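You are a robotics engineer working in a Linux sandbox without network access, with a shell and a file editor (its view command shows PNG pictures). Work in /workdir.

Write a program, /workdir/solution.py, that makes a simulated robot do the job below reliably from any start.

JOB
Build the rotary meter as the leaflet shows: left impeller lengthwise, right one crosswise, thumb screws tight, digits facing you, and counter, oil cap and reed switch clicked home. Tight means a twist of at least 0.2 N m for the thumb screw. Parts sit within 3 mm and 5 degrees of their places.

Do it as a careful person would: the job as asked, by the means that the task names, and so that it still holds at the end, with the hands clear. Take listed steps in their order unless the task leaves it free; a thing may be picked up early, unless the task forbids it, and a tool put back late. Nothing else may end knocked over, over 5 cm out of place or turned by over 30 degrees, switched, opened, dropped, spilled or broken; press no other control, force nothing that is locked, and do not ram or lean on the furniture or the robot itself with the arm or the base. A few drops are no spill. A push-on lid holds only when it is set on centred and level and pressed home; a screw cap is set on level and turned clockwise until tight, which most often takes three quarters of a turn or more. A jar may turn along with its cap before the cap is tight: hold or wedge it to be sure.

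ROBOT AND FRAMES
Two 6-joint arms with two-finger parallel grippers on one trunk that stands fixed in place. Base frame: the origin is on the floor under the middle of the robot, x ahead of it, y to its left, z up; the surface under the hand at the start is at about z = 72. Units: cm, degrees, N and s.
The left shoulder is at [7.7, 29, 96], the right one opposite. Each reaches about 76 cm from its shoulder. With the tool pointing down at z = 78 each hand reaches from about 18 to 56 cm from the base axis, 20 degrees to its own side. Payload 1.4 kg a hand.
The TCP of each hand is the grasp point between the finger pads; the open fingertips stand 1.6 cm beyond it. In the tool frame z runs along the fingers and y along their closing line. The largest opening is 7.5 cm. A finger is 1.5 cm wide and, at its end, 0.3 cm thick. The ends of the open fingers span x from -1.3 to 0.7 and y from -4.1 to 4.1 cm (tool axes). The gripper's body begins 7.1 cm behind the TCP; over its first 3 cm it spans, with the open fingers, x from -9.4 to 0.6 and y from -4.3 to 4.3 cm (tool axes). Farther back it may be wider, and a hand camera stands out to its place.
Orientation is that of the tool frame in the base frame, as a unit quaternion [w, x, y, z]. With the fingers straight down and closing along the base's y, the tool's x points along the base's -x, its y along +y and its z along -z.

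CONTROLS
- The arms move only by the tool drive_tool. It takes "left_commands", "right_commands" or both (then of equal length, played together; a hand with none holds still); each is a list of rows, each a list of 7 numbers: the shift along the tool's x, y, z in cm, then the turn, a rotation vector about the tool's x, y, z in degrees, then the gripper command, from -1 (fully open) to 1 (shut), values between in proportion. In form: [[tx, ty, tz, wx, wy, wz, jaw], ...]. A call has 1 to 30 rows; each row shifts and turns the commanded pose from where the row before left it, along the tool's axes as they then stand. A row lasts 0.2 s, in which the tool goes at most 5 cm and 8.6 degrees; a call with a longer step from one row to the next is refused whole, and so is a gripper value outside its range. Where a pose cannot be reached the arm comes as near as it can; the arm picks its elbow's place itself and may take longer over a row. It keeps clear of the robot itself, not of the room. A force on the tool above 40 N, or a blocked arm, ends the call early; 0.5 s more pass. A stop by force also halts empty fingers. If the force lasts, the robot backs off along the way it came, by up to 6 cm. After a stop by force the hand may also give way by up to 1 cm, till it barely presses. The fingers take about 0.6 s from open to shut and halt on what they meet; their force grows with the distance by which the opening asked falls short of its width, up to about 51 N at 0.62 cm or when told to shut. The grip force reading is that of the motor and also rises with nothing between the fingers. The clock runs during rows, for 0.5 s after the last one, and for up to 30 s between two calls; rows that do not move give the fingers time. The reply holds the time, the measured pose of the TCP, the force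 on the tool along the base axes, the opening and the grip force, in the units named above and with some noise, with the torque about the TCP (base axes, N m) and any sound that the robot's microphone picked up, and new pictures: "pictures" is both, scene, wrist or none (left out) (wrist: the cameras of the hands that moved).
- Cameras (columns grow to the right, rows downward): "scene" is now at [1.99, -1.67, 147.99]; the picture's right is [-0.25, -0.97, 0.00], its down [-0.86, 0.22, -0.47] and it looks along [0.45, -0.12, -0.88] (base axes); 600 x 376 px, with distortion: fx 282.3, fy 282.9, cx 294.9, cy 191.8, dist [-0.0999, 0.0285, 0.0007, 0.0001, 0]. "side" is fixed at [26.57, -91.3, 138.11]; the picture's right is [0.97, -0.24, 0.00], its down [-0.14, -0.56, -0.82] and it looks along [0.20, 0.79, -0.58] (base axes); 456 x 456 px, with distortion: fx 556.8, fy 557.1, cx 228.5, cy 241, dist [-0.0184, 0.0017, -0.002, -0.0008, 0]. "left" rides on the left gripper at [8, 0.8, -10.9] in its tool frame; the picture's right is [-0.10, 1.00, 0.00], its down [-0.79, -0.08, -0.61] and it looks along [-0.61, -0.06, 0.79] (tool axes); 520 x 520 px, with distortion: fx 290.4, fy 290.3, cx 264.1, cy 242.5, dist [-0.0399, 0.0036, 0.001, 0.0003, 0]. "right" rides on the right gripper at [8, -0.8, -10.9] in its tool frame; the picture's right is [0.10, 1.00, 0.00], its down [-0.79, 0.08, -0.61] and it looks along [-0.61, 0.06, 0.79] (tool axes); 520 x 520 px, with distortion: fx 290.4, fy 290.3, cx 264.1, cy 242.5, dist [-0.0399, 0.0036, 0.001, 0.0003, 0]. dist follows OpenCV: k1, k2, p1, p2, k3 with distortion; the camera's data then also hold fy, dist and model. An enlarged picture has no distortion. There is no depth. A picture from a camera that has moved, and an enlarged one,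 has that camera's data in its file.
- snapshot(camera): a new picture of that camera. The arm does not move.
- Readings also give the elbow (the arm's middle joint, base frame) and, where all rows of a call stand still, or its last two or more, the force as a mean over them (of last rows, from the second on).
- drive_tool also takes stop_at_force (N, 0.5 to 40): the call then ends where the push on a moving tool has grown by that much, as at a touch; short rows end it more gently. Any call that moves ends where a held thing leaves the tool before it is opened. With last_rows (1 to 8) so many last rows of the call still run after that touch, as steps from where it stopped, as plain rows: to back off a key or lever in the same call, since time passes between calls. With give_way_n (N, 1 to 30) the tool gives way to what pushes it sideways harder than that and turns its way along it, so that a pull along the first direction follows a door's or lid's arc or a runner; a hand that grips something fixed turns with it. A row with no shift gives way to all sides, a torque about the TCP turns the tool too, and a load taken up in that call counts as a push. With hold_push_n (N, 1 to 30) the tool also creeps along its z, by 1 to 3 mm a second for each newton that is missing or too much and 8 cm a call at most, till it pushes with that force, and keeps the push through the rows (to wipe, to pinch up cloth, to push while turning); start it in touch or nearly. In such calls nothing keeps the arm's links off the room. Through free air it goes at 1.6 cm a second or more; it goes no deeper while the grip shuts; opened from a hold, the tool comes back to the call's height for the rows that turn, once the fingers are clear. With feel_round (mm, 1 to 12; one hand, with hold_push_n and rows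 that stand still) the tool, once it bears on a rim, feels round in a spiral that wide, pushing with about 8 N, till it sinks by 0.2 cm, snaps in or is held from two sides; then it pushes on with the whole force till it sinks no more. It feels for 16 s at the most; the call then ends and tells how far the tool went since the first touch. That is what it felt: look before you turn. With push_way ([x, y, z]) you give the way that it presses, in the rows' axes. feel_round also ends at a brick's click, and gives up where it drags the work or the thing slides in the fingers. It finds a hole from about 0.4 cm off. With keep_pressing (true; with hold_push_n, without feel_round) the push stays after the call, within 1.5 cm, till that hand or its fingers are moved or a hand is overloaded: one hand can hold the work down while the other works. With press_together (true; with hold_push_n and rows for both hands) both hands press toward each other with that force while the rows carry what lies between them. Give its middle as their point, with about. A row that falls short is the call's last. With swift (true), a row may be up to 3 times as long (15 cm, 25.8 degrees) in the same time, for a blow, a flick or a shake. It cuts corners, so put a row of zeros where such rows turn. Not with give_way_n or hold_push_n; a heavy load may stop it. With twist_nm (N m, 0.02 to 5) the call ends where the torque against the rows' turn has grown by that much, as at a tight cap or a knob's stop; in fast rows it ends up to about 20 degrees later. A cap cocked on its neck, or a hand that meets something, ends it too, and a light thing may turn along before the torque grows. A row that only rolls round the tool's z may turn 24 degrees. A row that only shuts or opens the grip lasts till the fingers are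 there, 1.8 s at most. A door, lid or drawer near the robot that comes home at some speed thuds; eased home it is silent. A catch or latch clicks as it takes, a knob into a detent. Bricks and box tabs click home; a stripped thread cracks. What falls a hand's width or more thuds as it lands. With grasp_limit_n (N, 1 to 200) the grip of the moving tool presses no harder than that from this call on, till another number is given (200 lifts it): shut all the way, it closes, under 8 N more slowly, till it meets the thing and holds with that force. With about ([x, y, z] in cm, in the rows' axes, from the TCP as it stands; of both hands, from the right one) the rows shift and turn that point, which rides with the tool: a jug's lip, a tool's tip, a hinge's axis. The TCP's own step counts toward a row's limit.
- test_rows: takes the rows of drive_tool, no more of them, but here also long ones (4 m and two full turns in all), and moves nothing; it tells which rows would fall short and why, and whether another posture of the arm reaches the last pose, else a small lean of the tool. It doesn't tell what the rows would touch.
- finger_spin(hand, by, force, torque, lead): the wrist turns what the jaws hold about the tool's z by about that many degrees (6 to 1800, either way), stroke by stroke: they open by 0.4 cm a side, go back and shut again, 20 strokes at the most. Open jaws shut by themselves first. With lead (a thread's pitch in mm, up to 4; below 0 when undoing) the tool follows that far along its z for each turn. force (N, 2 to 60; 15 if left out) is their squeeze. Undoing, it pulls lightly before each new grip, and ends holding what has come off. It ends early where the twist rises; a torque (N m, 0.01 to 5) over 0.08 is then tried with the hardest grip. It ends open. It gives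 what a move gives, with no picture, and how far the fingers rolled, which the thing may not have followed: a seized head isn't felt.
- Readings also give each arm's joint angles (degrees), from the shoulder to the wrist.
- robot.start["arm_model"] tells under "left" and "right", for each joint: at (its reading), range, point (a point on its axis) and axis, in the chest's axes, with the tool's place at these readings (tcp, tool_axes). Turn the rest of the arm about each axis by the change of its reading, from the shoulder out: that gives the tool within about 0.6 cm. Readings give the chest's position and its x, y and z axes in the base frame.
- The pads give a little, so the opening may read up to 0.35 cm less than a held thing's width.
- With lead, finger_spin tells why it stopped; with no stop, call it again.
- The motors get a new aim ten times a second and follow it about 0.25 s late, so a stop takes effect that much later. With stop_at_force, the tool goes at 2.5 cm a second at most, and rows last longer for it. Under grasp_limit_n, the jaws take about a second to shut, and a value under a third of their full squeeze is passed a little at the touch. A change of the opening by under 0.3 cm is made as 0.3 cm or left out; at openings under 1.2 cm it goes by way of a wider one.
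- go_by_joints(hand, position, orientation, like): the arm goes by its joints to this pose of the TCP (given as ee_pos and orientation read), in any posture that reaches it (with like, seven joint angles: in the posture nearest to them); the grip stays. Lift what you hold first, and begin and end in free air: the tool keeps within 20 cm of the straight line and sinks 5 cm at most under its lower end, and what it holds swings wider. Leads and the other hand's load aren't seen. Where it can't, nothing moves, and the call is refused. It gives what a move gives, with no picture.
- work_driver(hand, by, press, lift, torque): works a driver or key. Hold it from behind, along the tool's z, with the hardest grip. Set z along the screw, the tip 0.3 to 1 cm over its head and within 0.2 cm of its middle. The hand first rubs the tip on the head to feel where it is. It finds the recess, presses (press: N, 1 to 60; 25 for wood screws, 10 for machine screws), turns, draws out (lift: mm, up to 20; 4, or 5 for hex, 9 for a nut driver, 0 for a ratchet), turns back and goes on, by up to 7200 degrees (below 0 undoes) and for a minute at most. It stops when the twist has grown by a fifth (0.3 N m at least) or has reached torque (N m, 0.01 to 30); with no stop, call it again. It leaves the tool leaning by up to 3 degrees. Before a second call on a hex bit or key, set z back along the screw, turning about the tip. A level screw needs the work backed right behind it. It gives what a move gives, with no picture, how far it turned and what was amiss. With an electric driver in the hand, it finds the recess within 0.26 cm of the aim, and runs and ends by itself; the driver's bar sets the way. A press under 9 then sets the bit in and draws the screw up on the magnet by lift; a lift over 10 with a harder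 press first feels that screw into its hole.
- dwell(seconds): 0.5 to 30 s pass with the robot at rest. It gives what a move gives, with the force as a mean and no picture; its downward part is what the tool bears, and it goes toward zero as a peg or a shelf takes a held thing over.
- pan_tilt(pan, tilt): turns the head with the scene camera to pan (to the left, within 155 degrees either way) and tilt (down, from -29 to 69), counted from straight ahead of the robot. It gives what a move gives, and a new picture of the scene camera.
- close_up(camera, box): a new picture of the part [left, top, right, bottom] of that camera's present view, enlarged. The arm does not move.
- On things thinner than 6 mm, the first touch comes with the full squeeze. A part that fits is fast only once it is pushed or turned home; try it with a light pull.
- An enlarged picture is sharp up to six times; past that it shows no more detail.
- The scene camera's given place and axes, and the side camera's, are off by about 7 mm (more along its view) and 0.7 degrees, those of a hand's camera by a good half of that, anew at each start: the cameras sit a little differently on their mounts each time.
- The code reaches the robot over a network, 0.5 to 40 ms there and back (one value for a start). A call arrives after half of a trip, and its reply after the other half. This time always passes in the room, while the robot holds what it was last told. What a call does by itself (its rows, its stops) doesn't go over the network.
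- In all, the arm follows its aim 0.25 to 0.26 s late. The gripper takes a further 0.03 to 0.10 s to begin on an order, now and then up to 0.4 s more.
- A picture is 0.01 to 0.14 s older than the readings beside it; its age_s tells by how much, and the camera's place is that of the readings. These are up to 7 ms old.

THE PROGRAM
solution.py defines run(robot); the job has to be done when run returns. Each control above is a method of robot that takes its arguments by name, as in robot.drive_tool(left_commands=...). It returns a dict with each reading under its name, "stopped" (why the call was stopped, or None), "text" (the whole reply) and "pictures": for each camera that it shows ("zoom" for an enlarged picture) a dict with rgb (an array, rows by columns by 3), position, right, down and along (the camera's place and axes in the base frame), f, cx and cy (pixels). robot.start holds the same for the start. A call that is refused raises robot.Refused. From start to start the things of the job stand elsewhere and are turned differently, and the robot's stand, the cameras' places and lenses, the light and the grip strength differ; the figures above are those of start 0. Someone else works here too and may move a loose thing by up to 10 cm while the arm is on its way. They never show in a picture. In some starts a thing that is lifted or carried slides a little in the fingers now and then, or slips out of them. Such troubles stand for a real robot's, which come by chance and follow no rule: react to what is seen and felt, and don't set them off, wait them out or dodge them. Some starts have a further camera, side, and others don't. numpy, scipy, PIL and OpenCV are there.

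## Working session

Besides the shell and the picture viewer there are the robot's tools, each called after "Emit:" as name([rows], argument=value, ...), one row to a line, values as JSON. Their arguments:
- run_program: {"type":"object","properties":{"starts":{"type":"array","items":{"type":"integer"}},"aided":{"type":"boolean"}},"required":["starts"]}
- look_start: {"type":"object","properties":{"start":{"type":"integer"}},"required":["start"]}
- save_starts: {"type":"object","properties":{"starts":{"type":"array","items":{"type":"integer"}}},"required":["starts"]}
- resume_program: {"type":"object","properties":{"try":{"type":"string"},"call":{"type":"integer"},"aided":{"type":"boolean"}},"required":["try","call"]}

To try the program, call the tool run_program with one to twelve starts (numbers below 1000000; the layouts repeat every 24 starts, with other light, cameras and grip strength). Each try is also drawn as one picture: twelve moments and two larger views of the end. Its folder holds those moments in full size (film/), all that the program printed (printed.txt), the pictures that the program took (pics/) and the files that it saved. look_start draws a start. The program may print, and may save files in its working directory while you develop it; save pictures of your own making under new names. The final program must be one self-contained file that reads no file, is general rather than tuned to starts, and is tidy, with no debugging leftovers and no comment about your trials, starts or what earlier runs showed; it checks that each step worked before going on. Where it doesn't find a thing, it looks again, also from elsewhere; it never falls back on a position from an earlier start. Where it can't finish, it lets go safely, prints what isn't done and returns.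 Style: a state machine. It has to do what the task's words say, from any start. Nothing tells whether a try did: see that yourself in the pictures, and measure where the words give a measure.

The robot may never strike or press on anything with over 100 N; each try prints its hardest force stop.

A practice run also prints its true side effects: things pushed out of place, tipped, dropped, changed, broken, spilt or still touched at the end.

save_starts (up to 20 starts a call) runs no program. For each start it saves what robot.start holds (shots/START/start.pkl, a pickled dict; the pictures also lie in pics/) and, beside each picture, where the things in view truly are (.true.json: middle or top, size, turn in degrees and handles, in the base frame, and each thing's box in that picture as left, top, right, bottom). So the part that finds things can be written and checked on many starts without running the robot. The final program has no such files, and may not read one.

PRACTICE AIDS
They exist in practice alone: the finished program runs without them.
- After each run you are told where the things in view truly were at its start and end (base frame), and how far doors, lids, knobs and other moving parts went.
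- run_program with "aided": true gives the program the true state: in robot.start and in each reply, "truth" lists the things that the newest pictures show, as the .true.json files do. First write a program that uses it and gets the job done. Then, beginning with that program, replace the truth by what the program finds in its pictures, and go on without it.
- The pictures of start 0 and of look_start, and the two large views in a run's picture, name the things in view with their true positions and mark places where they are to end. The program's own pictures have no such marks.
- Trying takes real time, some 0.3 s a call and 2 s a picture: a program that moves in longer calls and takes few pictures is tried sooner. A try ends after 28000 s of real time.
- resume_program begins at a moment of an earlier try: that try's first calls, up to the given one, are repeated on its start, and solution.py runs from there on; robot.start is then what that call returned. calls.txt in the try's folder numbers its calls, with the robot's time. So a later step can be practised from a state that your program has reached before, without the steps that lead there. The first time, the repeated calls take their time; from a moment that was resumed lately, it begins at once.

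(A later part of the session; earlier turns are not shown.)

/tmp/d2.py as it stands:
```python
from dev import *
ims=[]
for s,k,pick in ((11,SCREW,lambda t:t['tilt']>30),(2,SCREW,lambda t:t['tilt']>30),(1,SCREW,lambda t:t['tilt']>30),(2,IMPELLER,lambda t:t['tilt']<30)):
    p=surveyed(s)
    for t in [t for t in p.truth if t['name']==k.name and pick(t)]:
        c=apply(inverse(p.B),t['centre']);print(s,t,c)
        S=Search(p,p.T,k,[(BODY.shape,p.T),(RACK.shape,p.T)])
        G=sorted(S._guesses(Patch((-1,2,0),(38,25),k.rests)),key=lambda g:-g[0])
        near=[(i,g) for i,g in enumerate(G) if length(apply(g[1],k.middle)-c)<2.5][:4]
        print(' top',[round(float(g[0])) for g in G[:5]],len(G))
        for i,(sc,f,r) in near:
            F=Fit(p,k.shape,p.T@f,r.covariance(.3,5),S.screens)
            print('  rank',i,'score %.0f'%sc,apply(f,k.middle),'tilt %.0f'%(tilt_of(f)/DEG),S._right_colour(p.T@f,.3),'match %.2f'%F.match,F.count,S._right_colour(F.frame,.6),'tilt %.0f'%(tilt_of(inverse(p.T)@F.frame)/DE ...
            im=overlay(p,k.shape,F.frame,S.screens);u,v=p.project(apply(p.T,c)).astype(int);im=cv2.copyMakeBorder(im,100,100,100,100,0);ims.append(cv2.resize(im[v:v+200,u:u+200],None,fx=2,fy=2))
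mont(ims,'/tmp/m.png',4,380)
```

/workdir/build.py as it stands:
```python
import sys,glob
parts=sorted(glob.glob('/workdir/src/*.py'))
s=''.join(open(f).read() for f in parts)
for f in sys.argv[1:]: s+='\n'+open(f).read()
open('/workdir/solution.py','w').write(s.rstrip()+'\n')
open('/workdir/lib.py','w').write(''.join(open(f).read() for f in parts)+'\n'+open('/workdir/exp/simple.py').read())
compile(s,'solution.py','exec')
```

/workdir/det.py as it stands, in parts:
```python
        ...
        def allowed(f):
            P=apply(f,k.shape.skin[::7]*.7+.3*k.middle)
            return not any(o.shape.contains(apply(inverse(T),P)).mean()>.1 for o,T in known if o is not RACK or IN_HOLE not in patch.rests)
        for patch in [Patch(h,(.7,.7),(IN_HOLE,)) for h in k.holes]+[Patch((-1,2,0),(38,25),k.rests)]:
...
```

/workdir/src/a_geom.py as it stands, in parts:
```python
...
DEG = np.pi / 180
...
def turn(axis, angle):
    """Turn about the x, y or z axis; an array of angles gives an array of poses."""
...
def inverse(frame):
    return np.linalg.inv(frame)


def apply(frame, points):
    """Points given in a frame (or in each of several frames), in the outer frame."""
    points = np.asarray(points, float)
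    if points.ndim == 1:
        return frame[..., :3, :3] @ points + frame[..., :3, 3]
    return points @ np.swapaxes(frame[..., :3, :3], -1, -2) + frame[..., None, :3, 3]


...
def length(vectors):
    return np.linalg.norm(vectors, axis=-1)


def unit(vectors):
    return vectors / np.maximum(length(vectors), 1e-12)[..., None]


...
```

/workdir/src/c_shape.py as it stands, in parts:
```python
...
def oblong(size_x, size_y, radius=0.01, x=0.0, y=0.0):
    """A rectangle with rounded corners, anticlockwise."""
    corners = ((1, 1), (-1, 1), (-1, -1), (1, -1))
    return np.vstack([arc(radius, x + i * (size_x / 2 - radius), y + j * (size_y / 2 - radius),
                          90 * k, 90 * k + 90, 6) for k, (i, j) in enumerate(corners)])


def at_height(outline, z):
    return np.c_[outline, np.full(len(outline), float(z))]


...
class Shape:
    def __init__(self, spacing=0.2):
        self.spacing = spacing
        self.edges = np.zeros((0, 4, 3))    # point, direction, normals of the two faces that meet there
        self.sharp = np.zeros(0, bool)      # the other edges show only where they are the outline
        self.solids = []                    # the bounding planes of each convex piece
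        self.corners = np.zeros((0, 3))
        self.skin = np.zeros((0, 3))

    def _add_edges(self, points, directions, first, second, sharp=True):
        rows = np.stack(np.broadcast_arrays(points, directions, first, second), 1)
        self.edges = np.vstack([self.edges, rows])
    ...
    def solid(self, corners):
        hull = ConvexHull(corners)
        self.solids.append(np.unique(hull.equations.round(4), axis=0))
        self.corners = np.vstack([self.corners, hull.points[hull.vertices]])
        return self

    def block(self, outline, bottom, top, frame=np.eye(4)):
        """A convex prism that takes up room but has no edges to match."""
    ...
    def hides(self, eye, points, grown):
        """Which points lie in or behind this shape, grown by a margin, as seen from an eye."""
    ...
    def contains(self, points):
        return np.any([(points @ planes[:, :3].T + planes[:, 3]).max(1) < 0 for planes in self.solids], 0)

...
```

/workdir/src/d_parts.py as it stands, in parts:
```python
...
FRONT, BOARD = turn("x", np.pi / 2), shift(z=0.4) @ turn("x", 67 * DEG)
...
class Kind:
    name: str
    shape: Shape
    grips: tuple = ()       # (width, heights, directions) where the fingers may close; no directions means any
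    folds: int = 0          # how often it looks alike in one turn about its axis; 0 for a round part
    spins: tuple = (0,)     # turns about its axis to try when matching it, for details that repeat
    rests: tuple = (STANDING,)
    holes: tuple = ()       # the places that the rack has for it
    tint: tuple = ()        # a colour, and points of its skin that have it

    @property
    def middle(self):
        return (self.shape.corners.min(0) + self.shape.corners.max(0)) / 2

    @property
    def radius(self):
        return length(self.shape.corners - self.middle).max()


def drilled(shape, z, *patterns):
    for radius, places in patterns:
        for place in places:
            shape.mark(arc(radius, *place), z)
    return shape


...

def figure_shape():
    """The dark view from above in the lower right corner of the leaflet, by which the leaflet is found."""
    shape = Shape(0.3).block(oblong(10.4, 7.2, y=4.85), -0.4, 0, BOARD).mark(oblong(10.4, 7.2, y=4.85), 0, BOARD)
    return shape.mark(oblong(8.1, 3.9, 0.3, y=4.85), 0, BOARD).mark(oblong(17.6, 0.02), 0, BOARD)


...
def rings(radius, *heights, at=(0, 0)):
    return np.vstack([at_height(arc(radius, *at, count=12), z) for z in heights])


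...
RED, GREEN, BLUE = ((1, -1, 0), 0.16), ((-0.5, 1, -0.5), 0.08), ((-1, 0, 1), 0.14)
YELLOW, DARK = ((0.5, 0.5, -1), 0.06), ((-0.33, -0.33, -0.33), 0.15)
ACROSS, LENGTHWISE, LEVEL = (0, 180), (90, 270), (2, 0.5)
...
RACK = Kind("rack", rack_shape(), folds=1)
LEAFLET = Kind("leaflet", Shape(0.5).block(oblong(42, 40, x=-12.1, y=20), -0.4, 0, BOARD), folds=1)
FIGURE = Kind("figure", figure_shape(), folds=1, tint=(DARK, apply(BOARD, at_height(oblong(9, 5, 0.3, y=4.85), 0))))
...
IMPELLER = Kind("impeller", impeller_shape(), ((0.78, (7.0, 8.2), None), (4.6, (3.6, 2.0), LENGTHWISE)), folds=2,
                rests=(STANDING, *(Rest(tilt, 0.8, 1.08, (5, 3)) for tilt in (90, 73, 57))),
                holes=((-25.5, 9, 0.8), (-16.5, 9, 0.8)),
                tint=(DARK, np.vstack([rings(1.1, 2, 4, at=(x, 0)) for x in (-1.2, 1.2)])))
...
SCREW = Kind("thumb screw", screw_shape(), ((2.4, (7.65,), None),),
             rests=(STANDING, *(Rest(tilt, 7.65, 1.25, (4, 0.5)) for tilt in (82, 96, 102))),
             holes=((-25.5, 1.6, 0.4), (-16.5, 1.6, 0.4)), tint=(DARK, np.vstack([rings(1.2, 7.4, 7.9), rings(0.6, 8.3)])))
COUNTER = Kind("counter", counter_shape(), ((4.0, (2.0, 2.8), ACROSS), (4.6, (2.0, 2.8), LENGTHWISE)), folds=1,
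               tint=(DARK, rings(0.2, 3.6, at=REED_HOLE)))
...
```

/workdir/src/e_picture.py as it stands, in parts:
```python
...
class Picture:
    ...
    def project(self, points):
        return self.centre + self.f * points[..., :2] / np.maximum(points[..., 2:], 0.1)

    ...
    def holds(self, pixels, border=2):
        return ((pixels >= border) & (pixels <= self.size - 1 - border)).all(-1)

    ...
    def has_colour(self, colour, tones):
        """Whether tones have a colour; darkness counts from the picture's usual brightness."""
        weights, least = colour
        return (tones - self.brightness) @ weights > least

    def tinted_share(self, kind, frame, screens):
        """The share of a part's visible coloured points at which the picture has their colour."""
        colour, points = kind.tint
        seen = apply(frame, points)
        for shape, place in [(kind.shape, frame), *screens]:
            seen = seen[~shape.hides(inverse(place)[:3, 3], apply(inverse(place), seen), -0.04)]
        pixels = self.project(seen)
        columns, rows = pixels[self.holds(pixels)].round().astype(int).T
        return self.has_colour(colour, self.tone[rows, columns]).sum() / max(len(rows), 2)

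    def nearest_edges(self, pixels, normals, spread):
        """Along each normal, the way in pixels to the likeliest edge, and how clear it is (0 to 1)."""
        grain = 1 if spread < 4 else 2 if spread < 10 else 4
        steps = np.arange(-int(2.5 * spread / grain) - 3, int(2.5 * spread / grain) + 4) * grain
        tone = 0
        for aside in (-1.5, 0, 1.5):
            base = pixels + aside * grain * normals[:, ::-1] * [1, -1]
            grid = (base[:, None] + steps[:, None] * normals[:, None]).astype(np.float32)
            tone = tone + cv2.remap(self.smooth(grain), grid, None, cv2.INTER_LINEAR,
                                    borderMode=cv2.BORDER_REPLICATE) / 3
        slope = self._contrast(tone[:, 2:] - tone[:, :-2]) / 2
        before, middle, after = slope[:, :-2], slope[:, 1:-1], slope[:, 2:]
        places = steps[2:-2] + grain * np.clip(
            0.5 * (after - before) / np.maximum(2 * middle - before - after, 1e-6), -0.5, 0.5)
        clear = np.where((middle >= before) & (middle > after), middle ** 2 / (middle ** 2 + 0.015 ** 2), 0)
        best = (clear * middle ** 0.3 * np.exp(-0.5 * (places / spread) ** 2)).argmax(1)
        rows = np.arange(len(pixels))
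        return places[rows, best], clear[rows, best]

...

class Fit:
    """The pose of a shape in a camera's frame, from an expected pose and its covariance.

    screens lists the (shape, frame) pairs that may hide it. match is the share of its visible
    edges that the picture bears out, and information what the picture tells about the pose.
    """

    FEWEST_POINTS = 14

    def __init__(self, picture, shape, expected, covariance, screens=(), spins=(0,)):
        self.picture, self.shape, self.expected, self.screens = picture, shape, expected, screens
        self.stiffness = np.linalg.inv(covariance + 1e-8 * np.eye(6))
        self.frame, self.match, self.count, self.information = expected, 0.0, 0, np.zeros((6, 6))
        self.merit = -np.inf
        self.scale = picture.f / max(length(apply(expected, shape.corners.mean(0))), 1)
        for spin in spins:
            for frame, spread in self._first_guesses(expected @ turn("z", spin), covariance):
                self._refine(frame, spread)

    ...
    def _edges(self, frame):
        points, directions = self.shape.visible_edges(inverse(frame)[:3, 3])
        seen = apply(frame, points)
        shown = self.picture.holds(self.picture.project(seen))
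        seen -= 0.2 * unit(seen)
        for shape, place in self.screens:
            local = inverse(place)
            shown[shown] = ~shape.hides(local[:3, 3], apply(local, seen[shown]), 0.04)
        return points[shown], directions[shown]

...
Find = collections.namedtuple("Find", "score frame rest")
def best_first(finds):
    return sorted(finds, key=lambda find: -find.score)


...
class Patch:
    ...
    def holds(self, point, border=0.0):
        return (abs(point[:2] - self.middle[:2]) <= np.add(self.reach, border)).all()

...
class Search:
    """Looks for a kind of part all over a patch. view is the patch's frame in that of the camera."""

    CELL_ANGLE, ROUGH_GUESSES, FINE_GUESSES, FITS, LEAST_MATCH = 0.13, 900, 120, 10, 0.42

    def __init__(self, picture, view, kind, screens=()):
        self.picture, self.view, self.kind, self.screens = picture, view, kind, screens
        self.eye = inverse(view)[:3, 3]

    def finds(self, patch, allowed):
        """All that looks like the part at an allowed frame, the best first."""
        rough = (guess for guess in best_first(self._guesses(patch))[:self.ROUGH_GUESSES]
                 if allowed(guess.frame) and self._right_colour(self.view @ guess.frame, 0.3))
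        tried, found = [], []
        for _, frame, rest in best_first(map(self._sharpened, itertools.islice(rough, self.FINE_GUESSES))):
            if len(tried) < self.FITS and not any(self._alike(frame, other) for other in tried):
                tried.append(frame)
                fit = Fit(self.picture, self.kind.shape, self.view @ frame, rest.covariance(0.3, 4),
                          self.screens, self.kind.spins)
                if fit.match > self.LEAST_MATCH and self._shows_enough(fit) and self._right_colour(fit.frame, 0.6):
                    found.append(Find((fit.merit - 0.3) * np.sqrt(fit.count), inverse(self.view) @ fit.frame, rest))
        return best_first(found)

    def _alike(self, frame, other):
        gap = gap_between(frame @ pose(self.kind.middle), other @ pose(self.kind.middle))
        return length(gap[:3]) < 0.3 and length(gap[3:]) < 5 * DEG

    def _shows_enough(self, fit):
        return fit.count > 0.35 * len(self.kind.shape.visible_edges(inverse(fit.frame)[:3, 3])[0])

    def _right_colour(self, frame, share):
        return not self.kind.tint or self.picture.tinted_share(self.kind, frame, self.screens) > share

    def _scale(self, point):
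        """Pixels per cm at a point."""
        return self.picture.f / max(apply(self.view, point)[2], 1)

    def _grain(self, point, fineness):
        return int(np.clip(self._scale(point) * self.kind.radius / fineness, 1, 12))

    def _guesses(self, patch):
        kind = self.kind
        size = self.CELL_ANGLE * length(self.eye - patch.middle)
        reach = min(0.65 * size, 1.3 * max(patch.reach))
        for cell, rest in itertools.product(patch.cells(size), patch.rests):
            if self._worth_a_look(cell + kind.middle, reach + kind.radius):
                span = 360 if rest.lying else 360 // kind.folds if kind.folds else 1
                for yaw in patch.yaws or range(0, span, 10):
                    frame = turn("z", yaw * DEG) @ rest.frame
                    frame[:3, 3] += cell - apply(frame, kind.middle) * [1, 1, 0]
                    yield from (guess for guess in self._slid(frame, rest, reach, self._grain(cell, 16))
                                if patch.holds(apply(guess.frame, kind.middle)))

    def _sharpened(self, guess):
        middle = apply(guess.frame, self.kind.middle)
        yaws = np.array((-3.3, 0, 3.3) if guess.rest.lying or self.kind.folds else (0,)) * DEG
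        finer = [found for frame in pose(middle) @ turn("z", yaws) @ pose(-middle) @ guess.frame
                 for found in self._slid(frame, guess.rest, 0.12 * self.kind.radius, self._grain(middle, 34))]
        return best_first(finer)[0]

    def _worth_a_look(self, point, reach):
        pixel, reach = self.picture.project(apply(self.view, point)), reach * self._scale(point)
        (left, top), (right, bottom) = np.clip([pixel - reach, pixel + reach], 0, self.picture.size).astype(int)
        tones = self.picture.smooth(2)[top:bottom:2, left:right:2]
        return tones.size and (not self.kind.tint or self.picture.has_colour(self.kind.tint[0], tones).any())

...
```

View /tmp/m.png

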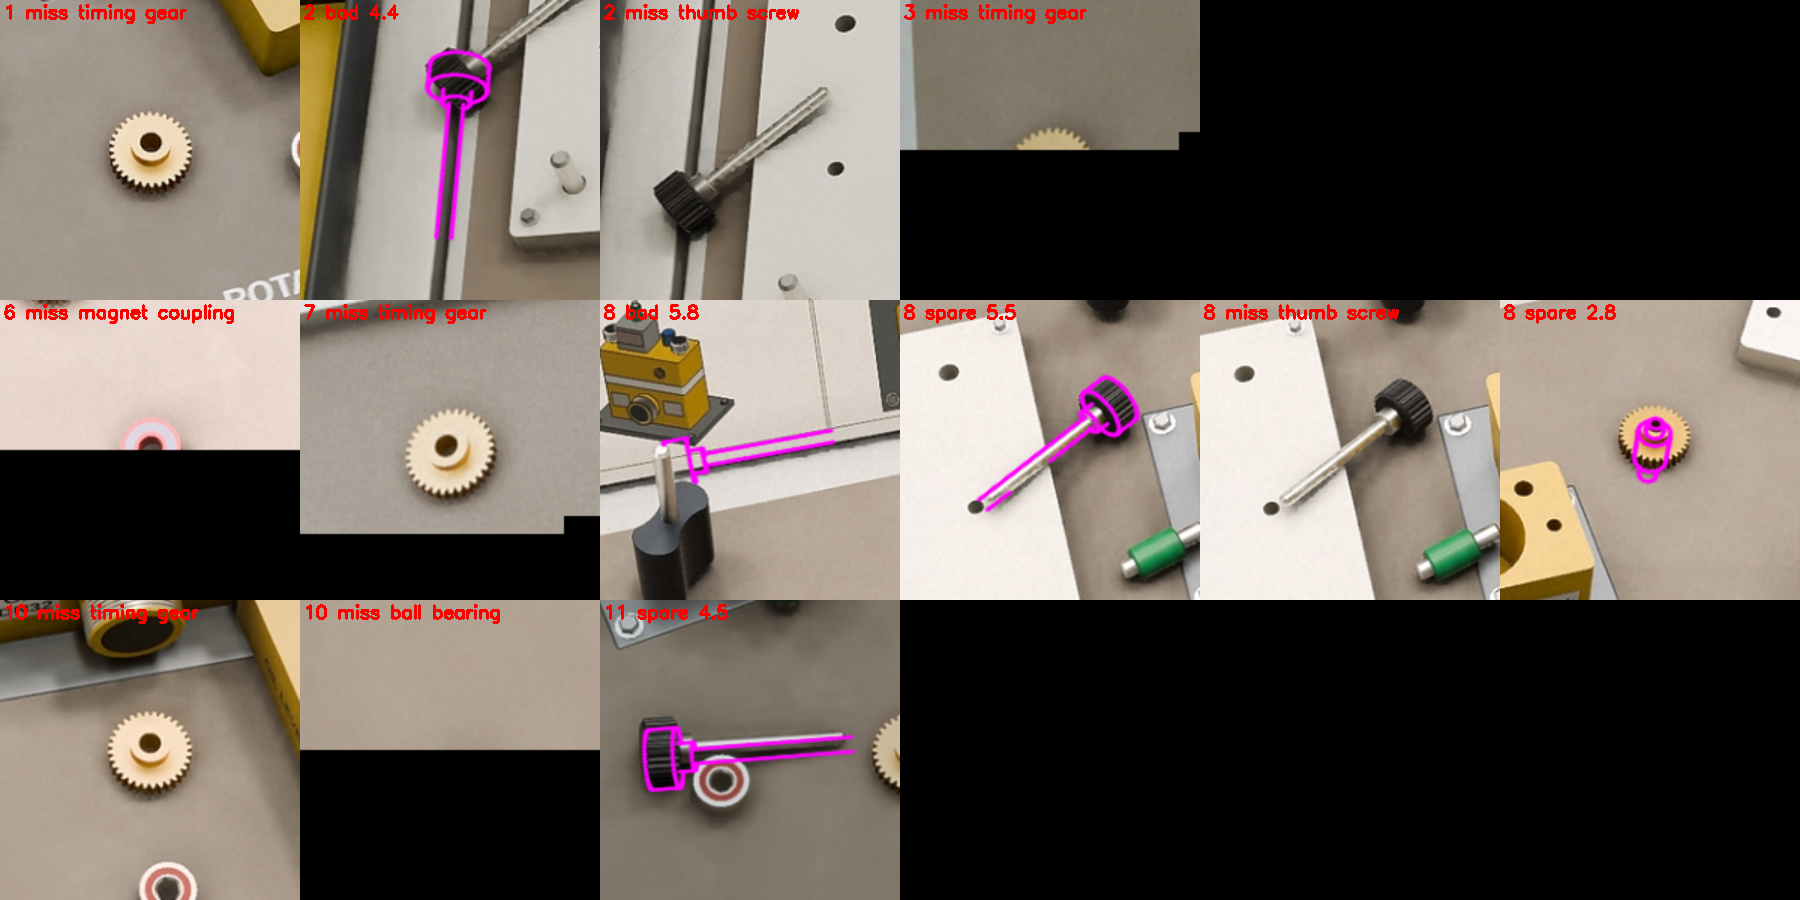

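```bash
cd /workdir && python3 - <<'E'
import re
p='src/e_picture.py';s=open(p).read()
s=s.replace('''        yaws = np.array((-3.3, 0, 3.3) if guess.rest.lying or self.kind.folds else (0,)) * DEG
''','''        yaws = np.array((-3.3, 0, 3.3)) * DEG if guess.rest.lying or self.kind.folds else self.kind.spins
''')
a=s.index('    def tinted_share');b=s.index('    def nearest_edges')
s=s[:a]+'''    def tinted_share(self, kind, frame, screens):
        """The least share, over a part's tints, of visible points at which the picture has their colour."""
        least = 1.0
        for colour, points in kind.tints:
            seen = apply(frame, points)
            for shape, place in [(kind.shape, frame), *screens]:
                seen = seen[~shape.hides(inverse(place)[:3, 3], apply(inverse(place), seen), -0.04)]
            pixels = self.project(seen)
            columns, rows = pixels[self.holds(pixels)].round().astype(int).T
            least = min(least, self.has_colour(colour, self.tone[rows, columns]).sum() / max(len(rows), 2))
        return least

'''+s[b:]
s=s.replace('''    def _right_colour(self, frame, share):
        return not self.kind.tint or self.picture.tinted_share(self.kind, frame, self.screens) > share
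''','''    def _right_colour(self, frame, share):
        return self.picture.tinted_share(self.kind, frame, self._screens_of(frame)) > share

    def _screens_of(self, frame):
        return screens_before(self.kind.shape, frame, self.screens)
''')
s=s.replace("self.screens, self.kind.spins)","self._screens_of(self.view @ frame), self.kind.spins)")
s=s.replace('''(not self.kind.tint or self.picture.has_colour(self.kind.tint[0], tones).any())''','''all(self.picture.has_colour(colour, tones).any() for colour, _ in self.kind.tints)''')
s=s.replace('''class Fit:''','''def screens_before(shape, frame, others):
    """Those (shape, frame) pairs that lie near the line of sight to a shape at a frame."""
    sight = unit(apply(frame, shape.middle))
    return [(other, place) for other, place in others
            if length(np.cross(apply(place, other.middle), sight)) < shape.radius + other.radius]


class Fit:''')
s=s.replace('kind.middle','kind.shape.middle').replace('kind.radius','kind.shape.radius').replace('self.kind.shape.','self.shape.').replace('self.kind.shape,','self.shape,')
s=s.replace('''        self.picture, self.view, self.kind, self.screens = picture, view, kind, screens
''','''        self.picture, self.view, self.kind, self.shape, self.screens = picture, view, kind, kind.shape, screens
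''')
open(p,'w').write(s)
p='src/c_shape.py';s=open(p).read()
s=s.replace('''        self.skin = np.zeros((0, 3))

''','''        self.skin = np.zeros((0, 3))
        self.middle, self.radius = np.zeros(3), 0.0

''')
s=s.replace('''hull.points[hull.vertices]])
''','''hull.points[hull.vertices]])
        self.middle = (self.corners.min(0) + self.corners.max(0)) / 2
        self.radius = length(self.corners - self.middle).max()
''')
open(p,'w').write(s)
p='src/f_belief.py';s=open(p).read();s=s.replace('self.kind.middle','self.shape.middle');open(p,'w').write(s)
p='src/d_parts.py';s=open(p).read()
a=s.index('    tint: tuple');b=s.index('def drilled')
s=s[:a]+'''    tints: tuple = ()       # pairs of a colour and the points of its skin that have it


'''+s[b:]
s=re.sub(r'tint=\((.*)\)\)\n',r'tints=((\1),))\n',s)
s=s.replace('''YELLOW, DARK = ((0.5, 0.5, -1), 0.06), ((-0.33, -0.33, -0.33), 0.15)''','''YELLOW, DARK, NOT_BLACK = ((0.5, 0.5, -1), 0.06), ((-0.33, -0.33, -0.33), 0.15), ((0.33, 0.33, 0.33), -0.6)''')
s=s.replace('''(-16.5, 1.6, 0.4)), tints=((DARK, np.vstack([rings(1.2, 7.4, 7.9), rings(0.6, 8.3)])),))''','''(-16.5, 1.6, 0.4)),
             tints=((DARK, np.vstack([rings(1.2, 7.4, 7.9), rings(0.6, 8.3)])), (NOT_BLACK, rings(0.26, 2, 3.5, 5))))''')
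s=s.replace('''def figure_shape():''','''def leaflet_shape():
    sheet = oblong(42, 40, x=-12.1, y=20)
    corners = apply(BOARD, at_height(sheet, 0))
    return Shape(0.5).block(sheet, -0.4, 0, BOARD).solid(np.vstack([corners, corners * (1, 1, 0)]))


def figure_shape():''').replace('''Shape(0.5).block(oblong(42, 40, x=-12.1, y=20), -0.4, 0, BOARD), folds''','leaflet_shape(), folds')
open(p,'w').write(s)
for p in('det.py','dev.py'):
    s=open(p).read().replace('k.middle','k.shape.middle');open(p,'w').write(s)
E
grep -n tints src/d_parts.py | cut -c1-150; python3 build.py;(./py det.py /tmp/a.png 1 2 6 > /tmp/a.txt 2>&1 &  ./py det.py /tmp/b.png 7 8 10 11 > /tmp/b.txt 2>&1; wait); cat /tmp/a.txt /tmp/b.txt
```

```text
41:    tints: tuple = ()       # pairs of a colour and the points of its skin that have it
143:BODY = Kind("meter body", body_shape(), folds=1, tints=((YELLOW, at_height(oblong(11, 4.6), BODY_TOP)),))
146:FIGURE = Kind("figure", figure_shape(), folds=1, tints=((DARK, apply(BOARD, at_height(oblong(9, 5, 0.3, y=4.85), 0))),))
151:                tints=((DARK, np.vstack([rings(1.1, 2, 4, at=(x, 0)) for x in (-1.2, 1.2)])),))
155:             tints=((DARK, np.vstack([rings(0.2, 1.4, at=hole) for hole in DOWEL_HOLES])),))
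157:               tints=((RED, rings(0.75, 1.1)),))
161:              tints=((RED, np.vstack([rings(1.02, 1.2), rings(1.1, 0.3, 0.6, 0.9)])),))
163:             tints=((YELLOW, at_height(oblong(8, 5), 4)),))
167:             tints=((DARK, np.vstack([rings(1.2, 7.4, 7.9), rings(0.6, 8.3)])), (NOT_BLACK, rings(0.26, 2, 3.5, 5))))
169:               tints=((DARK, rings(0.2, 3.6, at=REED_HOLE)),))
171:           rests=(STANDING, Rest(90, 0.9, 0.9, LEVEL)), tints=((BLUE, rings(0.9, 0.6, 1.2)),))
173:            holes=((-15.5, -5, 0.4),), tints=((GREEN, rings(0.74, 1.8, 2.3, 2.8)),))
1 cove 11.0 []|plat 9.4 []|coun 10.7 []|impe 9.8 8.3 []|scre 5.8 5.3 []|gear 7.8 7.7 []|bear 9.0 8.4 []|coup 6.2 []|cap 6.6 []|swit 5.9 [3.0]|pin 4.5 4.0 []
2 cove 10.9 []|plat 9.2 []|coun 10.7 [5.2]|impe 9.9 8.8 []|scre 5.3 2.5 BAD 10.6 0 76 []|gear 8.0 7.5 []|bear 9.0 8.8 []|coup 9.1 []|cap 6.3 []|swit  MISSING []|pin 4.6 4.4 []
6 cove 10.2 []|plat 6.5 []|coun 9.2 [2.1]|impe 7.3 8.0 []|scre 3.9 6.1 [4.6]|gear 7.9 7.1 []|bear 8.6 8.4 []|coup  MISSING []|cap 6.2 []|swit 5.3 []|pin 1.6 1.3 []
7 cove 10.5 []|plat 8.1 []|coun 10.2 [3.8]|impe 7.9 7.8 [2.1]|scre 3.1 5.3 []|gear 7.0 6.3 []|bear 8.6 8.5 []|coup 3.8 []|cap 5.6 []|swit 5.7 []|pin 3.4 3.7 []
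8 cove 11.0 []|plat 9.8 []|coun 10.0 [2.9]|impe 7.9 9.5 [2.9]|scre 4.5 5.8 BAD 18.4 0 -4 [5.5]|gear 7.9 7.5 [2.5]|bear 8.5 5.1 []|coup 5.8 []|cap 6.7 []|swit 4.3 [2.8]|pin 3.9 4.2 []
10 cove 10.6 []|plat 9.3 []|coun 8.9 []|impe 10.0 8.8 []|scre 4.6 5.1 []|gear 7.2 MISSING []|bear 8.4 MISSING []|coup 6.9 []|cap 6.5 []|swit 5.2 []|pin 3.7 4.1 []
11 cove 11.1 []|plat 8.9 []|coun 10.4 []|impe 8.0 9.8 []|scre 4.7 5.2 []|gear 7.1 3.6 []|bear 8.4 8.2 []|coup 4.5 []|cap 6.0 []|swit 6.1 [1.9]|pin 3.9 4.1 []
```

```bash
cd /workdir && python3 - <<'E'
p='src/e_picture.py';s=open(p).read()
s=s.replace('''                span = 360 if rest.lying else 360 // kind.folds if kind.folds else 1
                for yaw in patch.yaws or range(0, span, 10):
                    frame = turn("z", yaw * DEG) @ rest.frame
''','''                folds = 1 if rest.lying else kind.folds
                yaws = np.array(patch.yaws or range(0, 360 // folds, 10)) * DEG if folds else kind.spins
                for frame in turn("z", yaws) @ rest.frame:
''')
open(p,'w').write(s)
p='src/c_shape.py';s=open(p).read()
s=s.replace('''        self.middle, self.radius = np.zeros(3), 0.0
''','''        self.core = np.zeros((0, 3))        # points well inside
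        self.middle, self.radius = np.zeros(3), 0.0
''')
s=s.replace('''        self.corners = np.vstack([self.corners, hull.points[hull.vertices]])
''','''        corners = hull.points[hull.vertices]
        self.corners = np.vstack([self.corners, corners])
        self.core = np.vstack([self.core, 0.7 * corners + 0.3 * corners.mean(0)])
''')
open(p,'w').write(s)
s=open('det.py').read().replace("k.shape.skin[::7]*.7+.3*k.shape.middle","k.shape.core").replace(".mean()>.1 ",".mean()>.04 ");open('det.py','w').write(s)
E
python3 build.py;(./py det.py /tmp/a.png 10 2  > /tmp/a.txt 2>&1 &  ./py det.py /tmp/b.png 6 8 > /tmp/b.txt 2>&1; wait); cat /tmp/a.txt /tmp/b.txt;python3 mont.py /tmp/m.png 1 0 0 /tmp/a.png /tmp/b.png
```

```text
10 cove 10.6 []|plat 9.3 [2.0]|coun 8.9 []|impe 10.0 8.8 []|scre 4.6 5.1 []|gear 7.3 7.2 []|bear 8.4 MISSING []|coup 6.9 []|cap 6.5 []|swit 5.2 []|pin 3.7 4.1 []
2 cove 10.9 []|plat 9.2 [0.7]|coun 10.7 [5.2]|impe 9.9 8.8 []|scre 5.3 2.5 BAD 10.6 0 76 []|gear 8.0 7.5 []|bear 9.0 8.8 []|coup 9.1 []|cap 6.3 []|swit  MISSING []|pin 4.6 4.4 []
6 cove 10.2 []|plat 6.5 []|coun 9.2 [2.1]|impe 7.3 8.0 []|scre 3.9 6.1 [4.6]|gear 8.0 7.2 []|bear 8.6 8.4 []|coup  MISSING []|cap 6.2 []|swit  MISSING []|pin 1.6 1.3 []
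8 cove 11.0 []|plat 9.8 []|coun 10.0 [2.9]|impe 7.9 9.5 [2.9]|scre 4.5 5.8 BAD 18.4 0 -4 [5.5]|gear 7.9 7.5 []|bear 8.5 5.1 []|coup 5.8 []|cap 6.7 []|swit 4.3 [2.8]|pin 3.9 4.2 []
```

View /tmp/m.png

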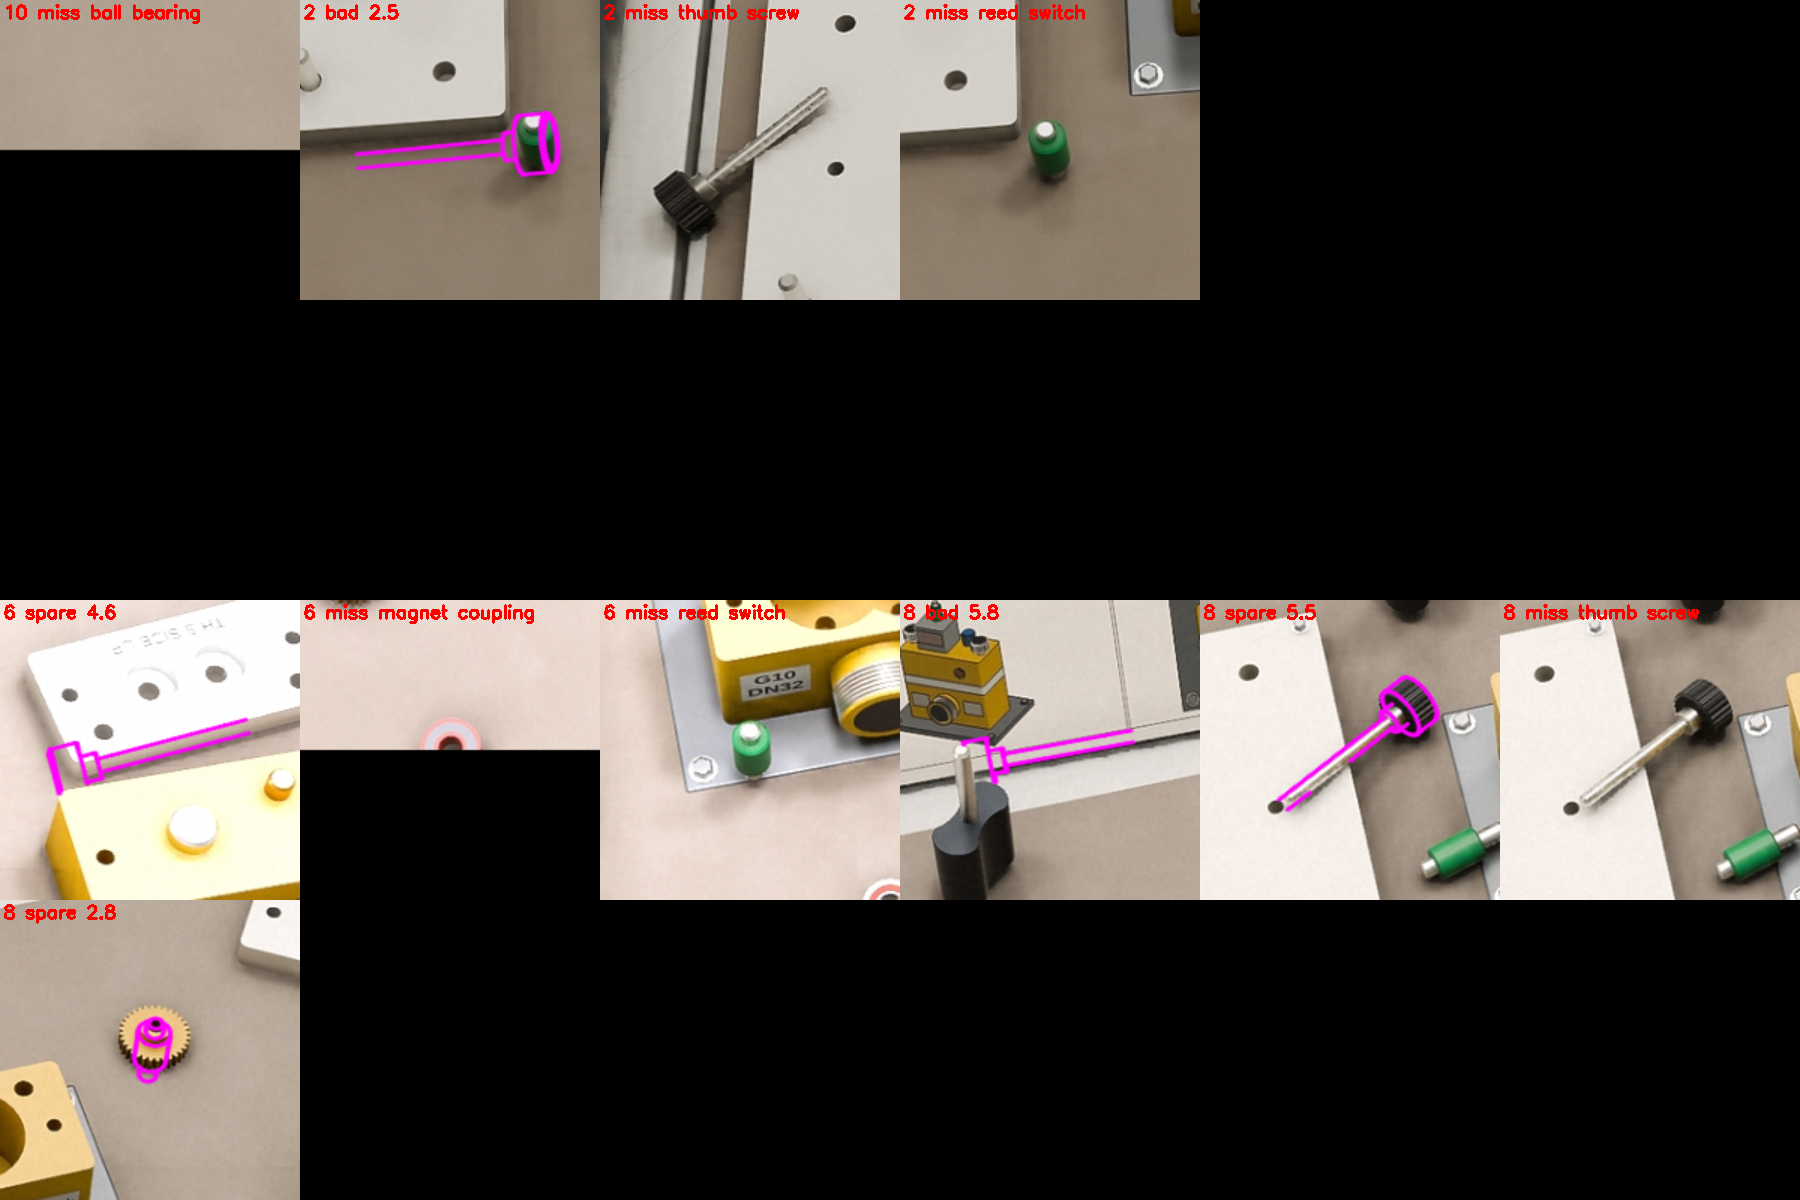

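```bash
cd /workdir && python3 - <<'E'
p='src/e_picture.py';s=open(p).read()
s=s.replace('''            seen = apply(frame, points)
            for shape, place in [(kind.shape, frame), *screens]:
                seen = seen[~shape.hides(inverse(place)[:3, 3], apply(inverse(place), seen), -0.04)]
''','''            facing = seen = apply(frame, points[~kind.shape.hides(inverse(frame)[:3, 3], points, -0.04)])
            for shape, place in screens:
                seen = seen[~shape.hides(inverse(place)[:3, 3], apply(inverse(place), seen), 0)]
''').replace('''.sum() / max(len(rows), 2))''','''.sum()
                        / max(len(rows), 0.7 * len(facing), 1))''')
open(p,'w').write(s)
p='src/c_shape.py';s=open(p).read()
s=s.replace('''.max(1) < 0 for planes''','''.max(1) < -0.06 for planes''')
open(p,'w').write(s)
p='src/d_parts.py';s=open(p).read()
s=s.replace('''YELLOW, DARK, NOT_BLACK = ((0.5, 0.5, -1), 0.06), ((-0.33, -0.33, -0.33), 0.15), ((0.33, 0.33, 0.33), -0.6)''','''YELLOW, DARK = ((0.5, 0.5, -1), 0.06), ((-0.33, -0.33, -0.33), 0.15)
BLACK, NOT_BLACK = ((-0.33, -0.33, -0.33), 0.4), ((0.33, 0.33, 0.33), -0.6)''').replace("tints=((DARK, np.vstack([rings(1.2, 7.4","tints=((BLACK, np.vstack([rings(1.2, 7.4")
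open(p,'w').write(s)
s=open('/tmp/d2.py').read().replace('k.middle','k.shape.middle').replace("(11,SCREW,lambda t:t['tilt']>30),","").replace(",(1,SCREW,lambda t:t['tilt']>30),(2,IMPELLER,lambda t:t['tilt']<30)",",").replace("-c)<2.5]","-c)<.9]").replace("            F=Fit(","            sc2,f,_=S._sharpened(Find(sc,f,r));print(sc2,[round(float(S._sharpened(g).score)) for g in G[:300] if S._right_colour(p.T@g.frame,.3)]);F=Fit(");open('/tmp/d2.py','w').write(s)
E
python3 build.py;./py /tmp/d2.py
```

```text
2 {'name': 'thumb screw', 'centre': [49.0, 23.6, 73.9], 'size': [2.4, 2.4, 8.3], 'yaw': -144.0, 'tilt': 101, 'foot_top_z': [71.9, 75.9]} [-29.1   2.5   1.9]
 top [55, 54, 51, 51, 51] 8839
34.615303 [40, 49, 38, 45, 44, 46, 45, 39, 41, 43, 37, 32, 42, 41, 40, 41, 40, 41, 46, 38, 39, 49, 31, 36, 36, 44, 39, 44, 44, 36, 36, 39, 40, 36, 46, 37, 43, 37, 40, 36, 42, 30, 38, 31, 43, 32, 35, 37, 38, 42, 29, 35, 30, 26, 39, 28, 39, 36, 37, 25, 34, 34, 31, 41, 33, 41, 39, 39, 23, 31, 32, 42, 34, 32, 42, 39, 35, 31, 29, 27, 30, 34, 31, 28, 31, 34, 30, 29, 32, 39, 36, 34, 29, 34, 36]
  rank 719 score 34 [-28.96   2.21   1.99] tilt 102 True match 0.51 294 True tilt 105
35.696323 [40, 49, 38, 45, 44, 46, 45, 39, 41, 43, 37, 32, 42, 41, 40, 41, 40, 41, 46, 38, 39, 49, 31, 36, 36, 44, 39, 44, 44, 36, 36, 39, 40, 36, 46, 37, 43, 37, 40, 36, 42, 30, 38, 31, 43, 32, 35, 37, 38, 42, 29, 35, 30, 26, 39, 28, 39, 36, 37, 25, 34, 34, 31, 41, 33, 41, 39, 39, 23, 31, 32, 42, 34, 32, 42, 39, 35, 31, 29, 27, 30, 34, 31, 28, 31, 34, 30, 29, 32, 39, 36, 34, 29, 34, 36]
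  rank 783 score 34 [-29.04   2.52   1.99] tilt 102 True match 0.60 291 True tilt 105
35.257187 [40, 49, 38, 45, 44, 46, 45, 39, 41, 43, 37, 32, 42, 41, 40, 41, 40, 41, 46, 38, 39, 49, 31, 36, 36, 44, 39, 44, 44, 36, 36, 39, 40, 36, 46, 37, 43, 37, 40, 36, 42, 30, 38, 31, 43, 32, 35, 37, 38, 42, 29, 35, 30, 26, 39, 28, 39, 36, 37, 25, 34, 34, 31, 41, 33, 41, 39, 39, 23, 31, 32, 42, 34, 32, 42, 39, 35, 31, 29, 27, 30, 34, 31, 28, 31, 34, 30, 29, 32, 39, 36, 34, 29, 34, 36]
  rank 889 score 33 [-29.04   2.52   1.99] tilt 102 True match 0.60 291 True tilt 105
35.818733 [40, 49, 38, 45, 44, 46, 45, 39, 41, 43, 37, 32, 42, 41, 40, 41, 40, 41, 46, 38, 39, 49, 31, 36, 36, 44, 39, 44, 44, 36, 36, 39, 40, 36, 46, 37, 43, 37, 40, 36, 42, 30, 38, 31, 43, 32, 35, 37, 38, 42, 29, 35, 30, 26, 39, 28, 39, 36, 37, 25, 34, 34, 31, 41, 33, 41, 39, 39, 23, 31, 32, 42, 34, 32, 42, 39, 35, 31, 29, 27, 30, 34, 31, 28, 31, 34, 30, 29, 32, 39, 36, 34, 29, 34, 36]
  rank 983 score 33 [-28.97   2.59   1.62] tilt 96 True match 0.55 290 True tilt 95
```

View /tmp/m.png

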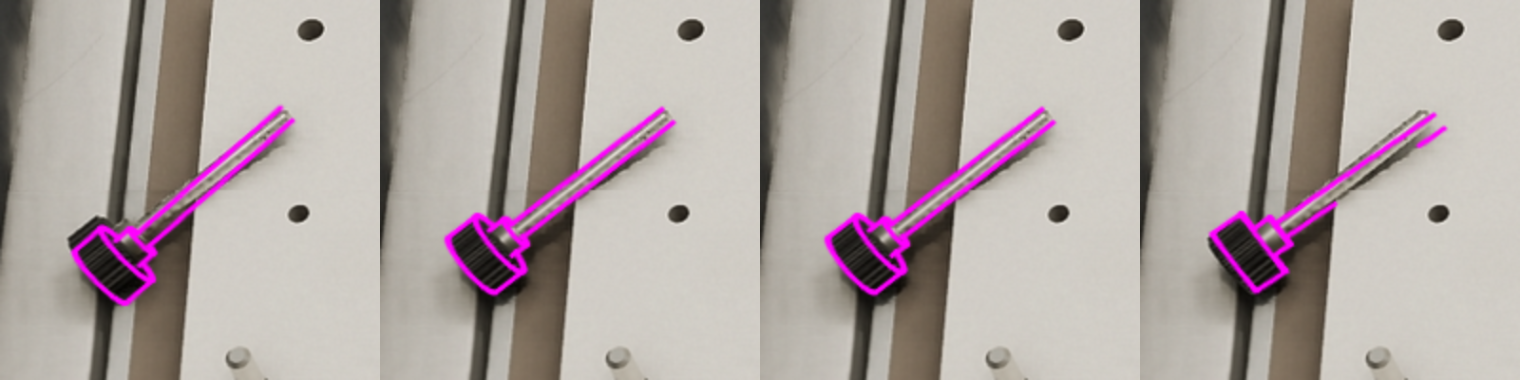

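```bash
cd /workdir && python3 - <<'E'
p='src/e_picture.py';s=open(p).read()
s=s.replace("0.13, 900, 120, 10, 0.42","0.13, 2000, 150, 14, 0.42")
s=s.replace("self._right_colour(self.view @ guess.frame, 0.3))","self._tinted(self.view @ guess.frame) > 0.45)")
s=s.replace("self._right_colour(fit.frame, 0.6):","self._tinted(fit.frame) > 0.6:")
s=s.replace('''    def _right_colour(self, frame, share):
        return self.picture.tinted_share(self.kind, frame, self._screens_of(frame)) > share
''','''    def _tinted(self, frame):
        return self.picture.tinted_share(self.kind, frame, self._screens_of(frame))
''')
s=s.replace('''        return best_first(finer)[0]
''','''        score, frame, rest = best_first(finer)[0]
        return Find(score * min(self._tinted(self.view @ frame), 0.9), frame, rest)
''')
open(p,'w').write(s)
E
python3 build.py;time (./py det.py /tmp/a.png 0 1 2 3 4 5 > /tmp/a.txt 2>&1 &  ./py det.py /tmp/b.png 6 7 8 9 10 11 > /tmp/b.txt 2>&1; wait); cat /tmp/a.txt /tmp/b.txt
```

```text
0 cove 11.3 []|plat 9.0 [2.0]|coun 9.6 [2.4]|impe 8.0 10.0 []|scre 4.3 4.7 []|gear 8.6 8.1 []|bear 8.7 3.9 []|coup 5.2 []|cap 6.1 []|swit 5.5 []|pin 4.0 3.9 []
1 cove 11.0 []|plat 9.4 []|coun 10.7 [2.4]|impe 9.8 8.3 []|scre 5.8 5.3 [1.5]|gear 7.8 7.7 []|bear 9.0 8.4 []|coup 6.2 []|cap 6.6 []|swit 5.9 [3.0]|pin 4.5 4.0 []
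2 cove 10.9 []|plat 9.2 []|coun 10.7 [5.2]|impe 9.9 8.8 []|scre 5.3 5.5 [2.5]|gear 8.0 7.5 []|bear 9.0 8.8 []|coup 9.1 []|cap 6.3 []|swit 5.9 []|pin 4.6 4.4 []
3 cove 9.6 []|plat 8.3 [2.0]|coun 10.7 [5.8]|impe 7.6 7.6 []|scre 5.5 7.1 []|gear 6.7 MISSING []|bear 7.8 7.7 []|coup 2.8 []|cap 6.2 []|swit 5.3 []|pin 3.9 4.6 []
4 cove 9.3 []|plat 7.5 []|coun 9.7 [2.5]|impe 8.3 9.3 []|scre 5.6 2.3 BAD 2.1 0 16 []|gear 6.3 5.8 []|bear 7.9 7.8 []|coup 4.3 []|cap 6.1 []|swit 5.4 []|pin 3.5 2.9 []
5 cove 10.6 []|plat 8.9 []|coun 10.3 [3.0]|impe 8.3 8.9 []|scre 4.5 5.4 []|gear 7.6 4.3 []|bear 8.8 7.8 []|coup 5.1 []|cap 6.1 []|swit 5.6 [2.6]|pin 4.2 3.8 []
6 cove 10.2 []|plat 6.5 []|coun 9.2 [2.1]|impe 7.3 8.0 []|scre 3.9 6.1 []|gear 8.0 7.2 []|bear 8.6 8.4 []|coup  MISSING []|cap 6.2 []|swit 5.3 []|pin 1.6 1.3 []
7 cove 10.5 []|plat 8.1 []|coun 10.2 [3.8]|impe 7.9 7.8 [2.1]|scre 3.1 MISSING []|gear 7.0 6.3 []|bear 8.6 8.5 []|coup 3.8 []|cap 5.6 []|swit 5.7 []|pin 3.4 3.7 []
8 cove 11.0 []|plat 9.8 []|coun 10.0 [2.8]|impe 7.9 9.5 [2.9]|scre 4.5 5.5 []|gear 7.9 7.5 []|bear 8.5 5.1 []|coup 5.8 []|cap 6.7 []|swit 4.3 [2.8]|pin 3.9 4.2 []
9 cove 10.1 []|plat 7.8 [2.5]|coun 9.8 [4.0]|impe 8.7 6.8 []|scre 4.3 5.6 []|gear 6.4 6.3 []|bear 8.6 8.6 []|coup 6.9 []|cap 6.2 []|swit 5.3 [2.5]|pin 3.7 4.2 []
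10 cove 10.6 []|plat 9.3 [2.0]|coun 8.9 []|impe 10.0 8.8 []|scre 4.6 MISSING []|gear 7.3 7.2 []|bear 8.4 MISSING []|coup 6.9 []|cap 6.5 []|swit 5.2 []|pin 3.7 4.1 []
11 cove 11.1 []|plat 8.9 []|coun 10.4 []|impe 8.0 9.8 []|scre 4.7 5.2 [2.8]|gear 7.1 3.6 []|bear 8.4 8.2 []|coup 4.5 []|cap 6.0 []|swit 6.1 []|pin 3.9 4.1 []
real	3m3.476s
user	5m56.250s
sys	0m0.753s
```

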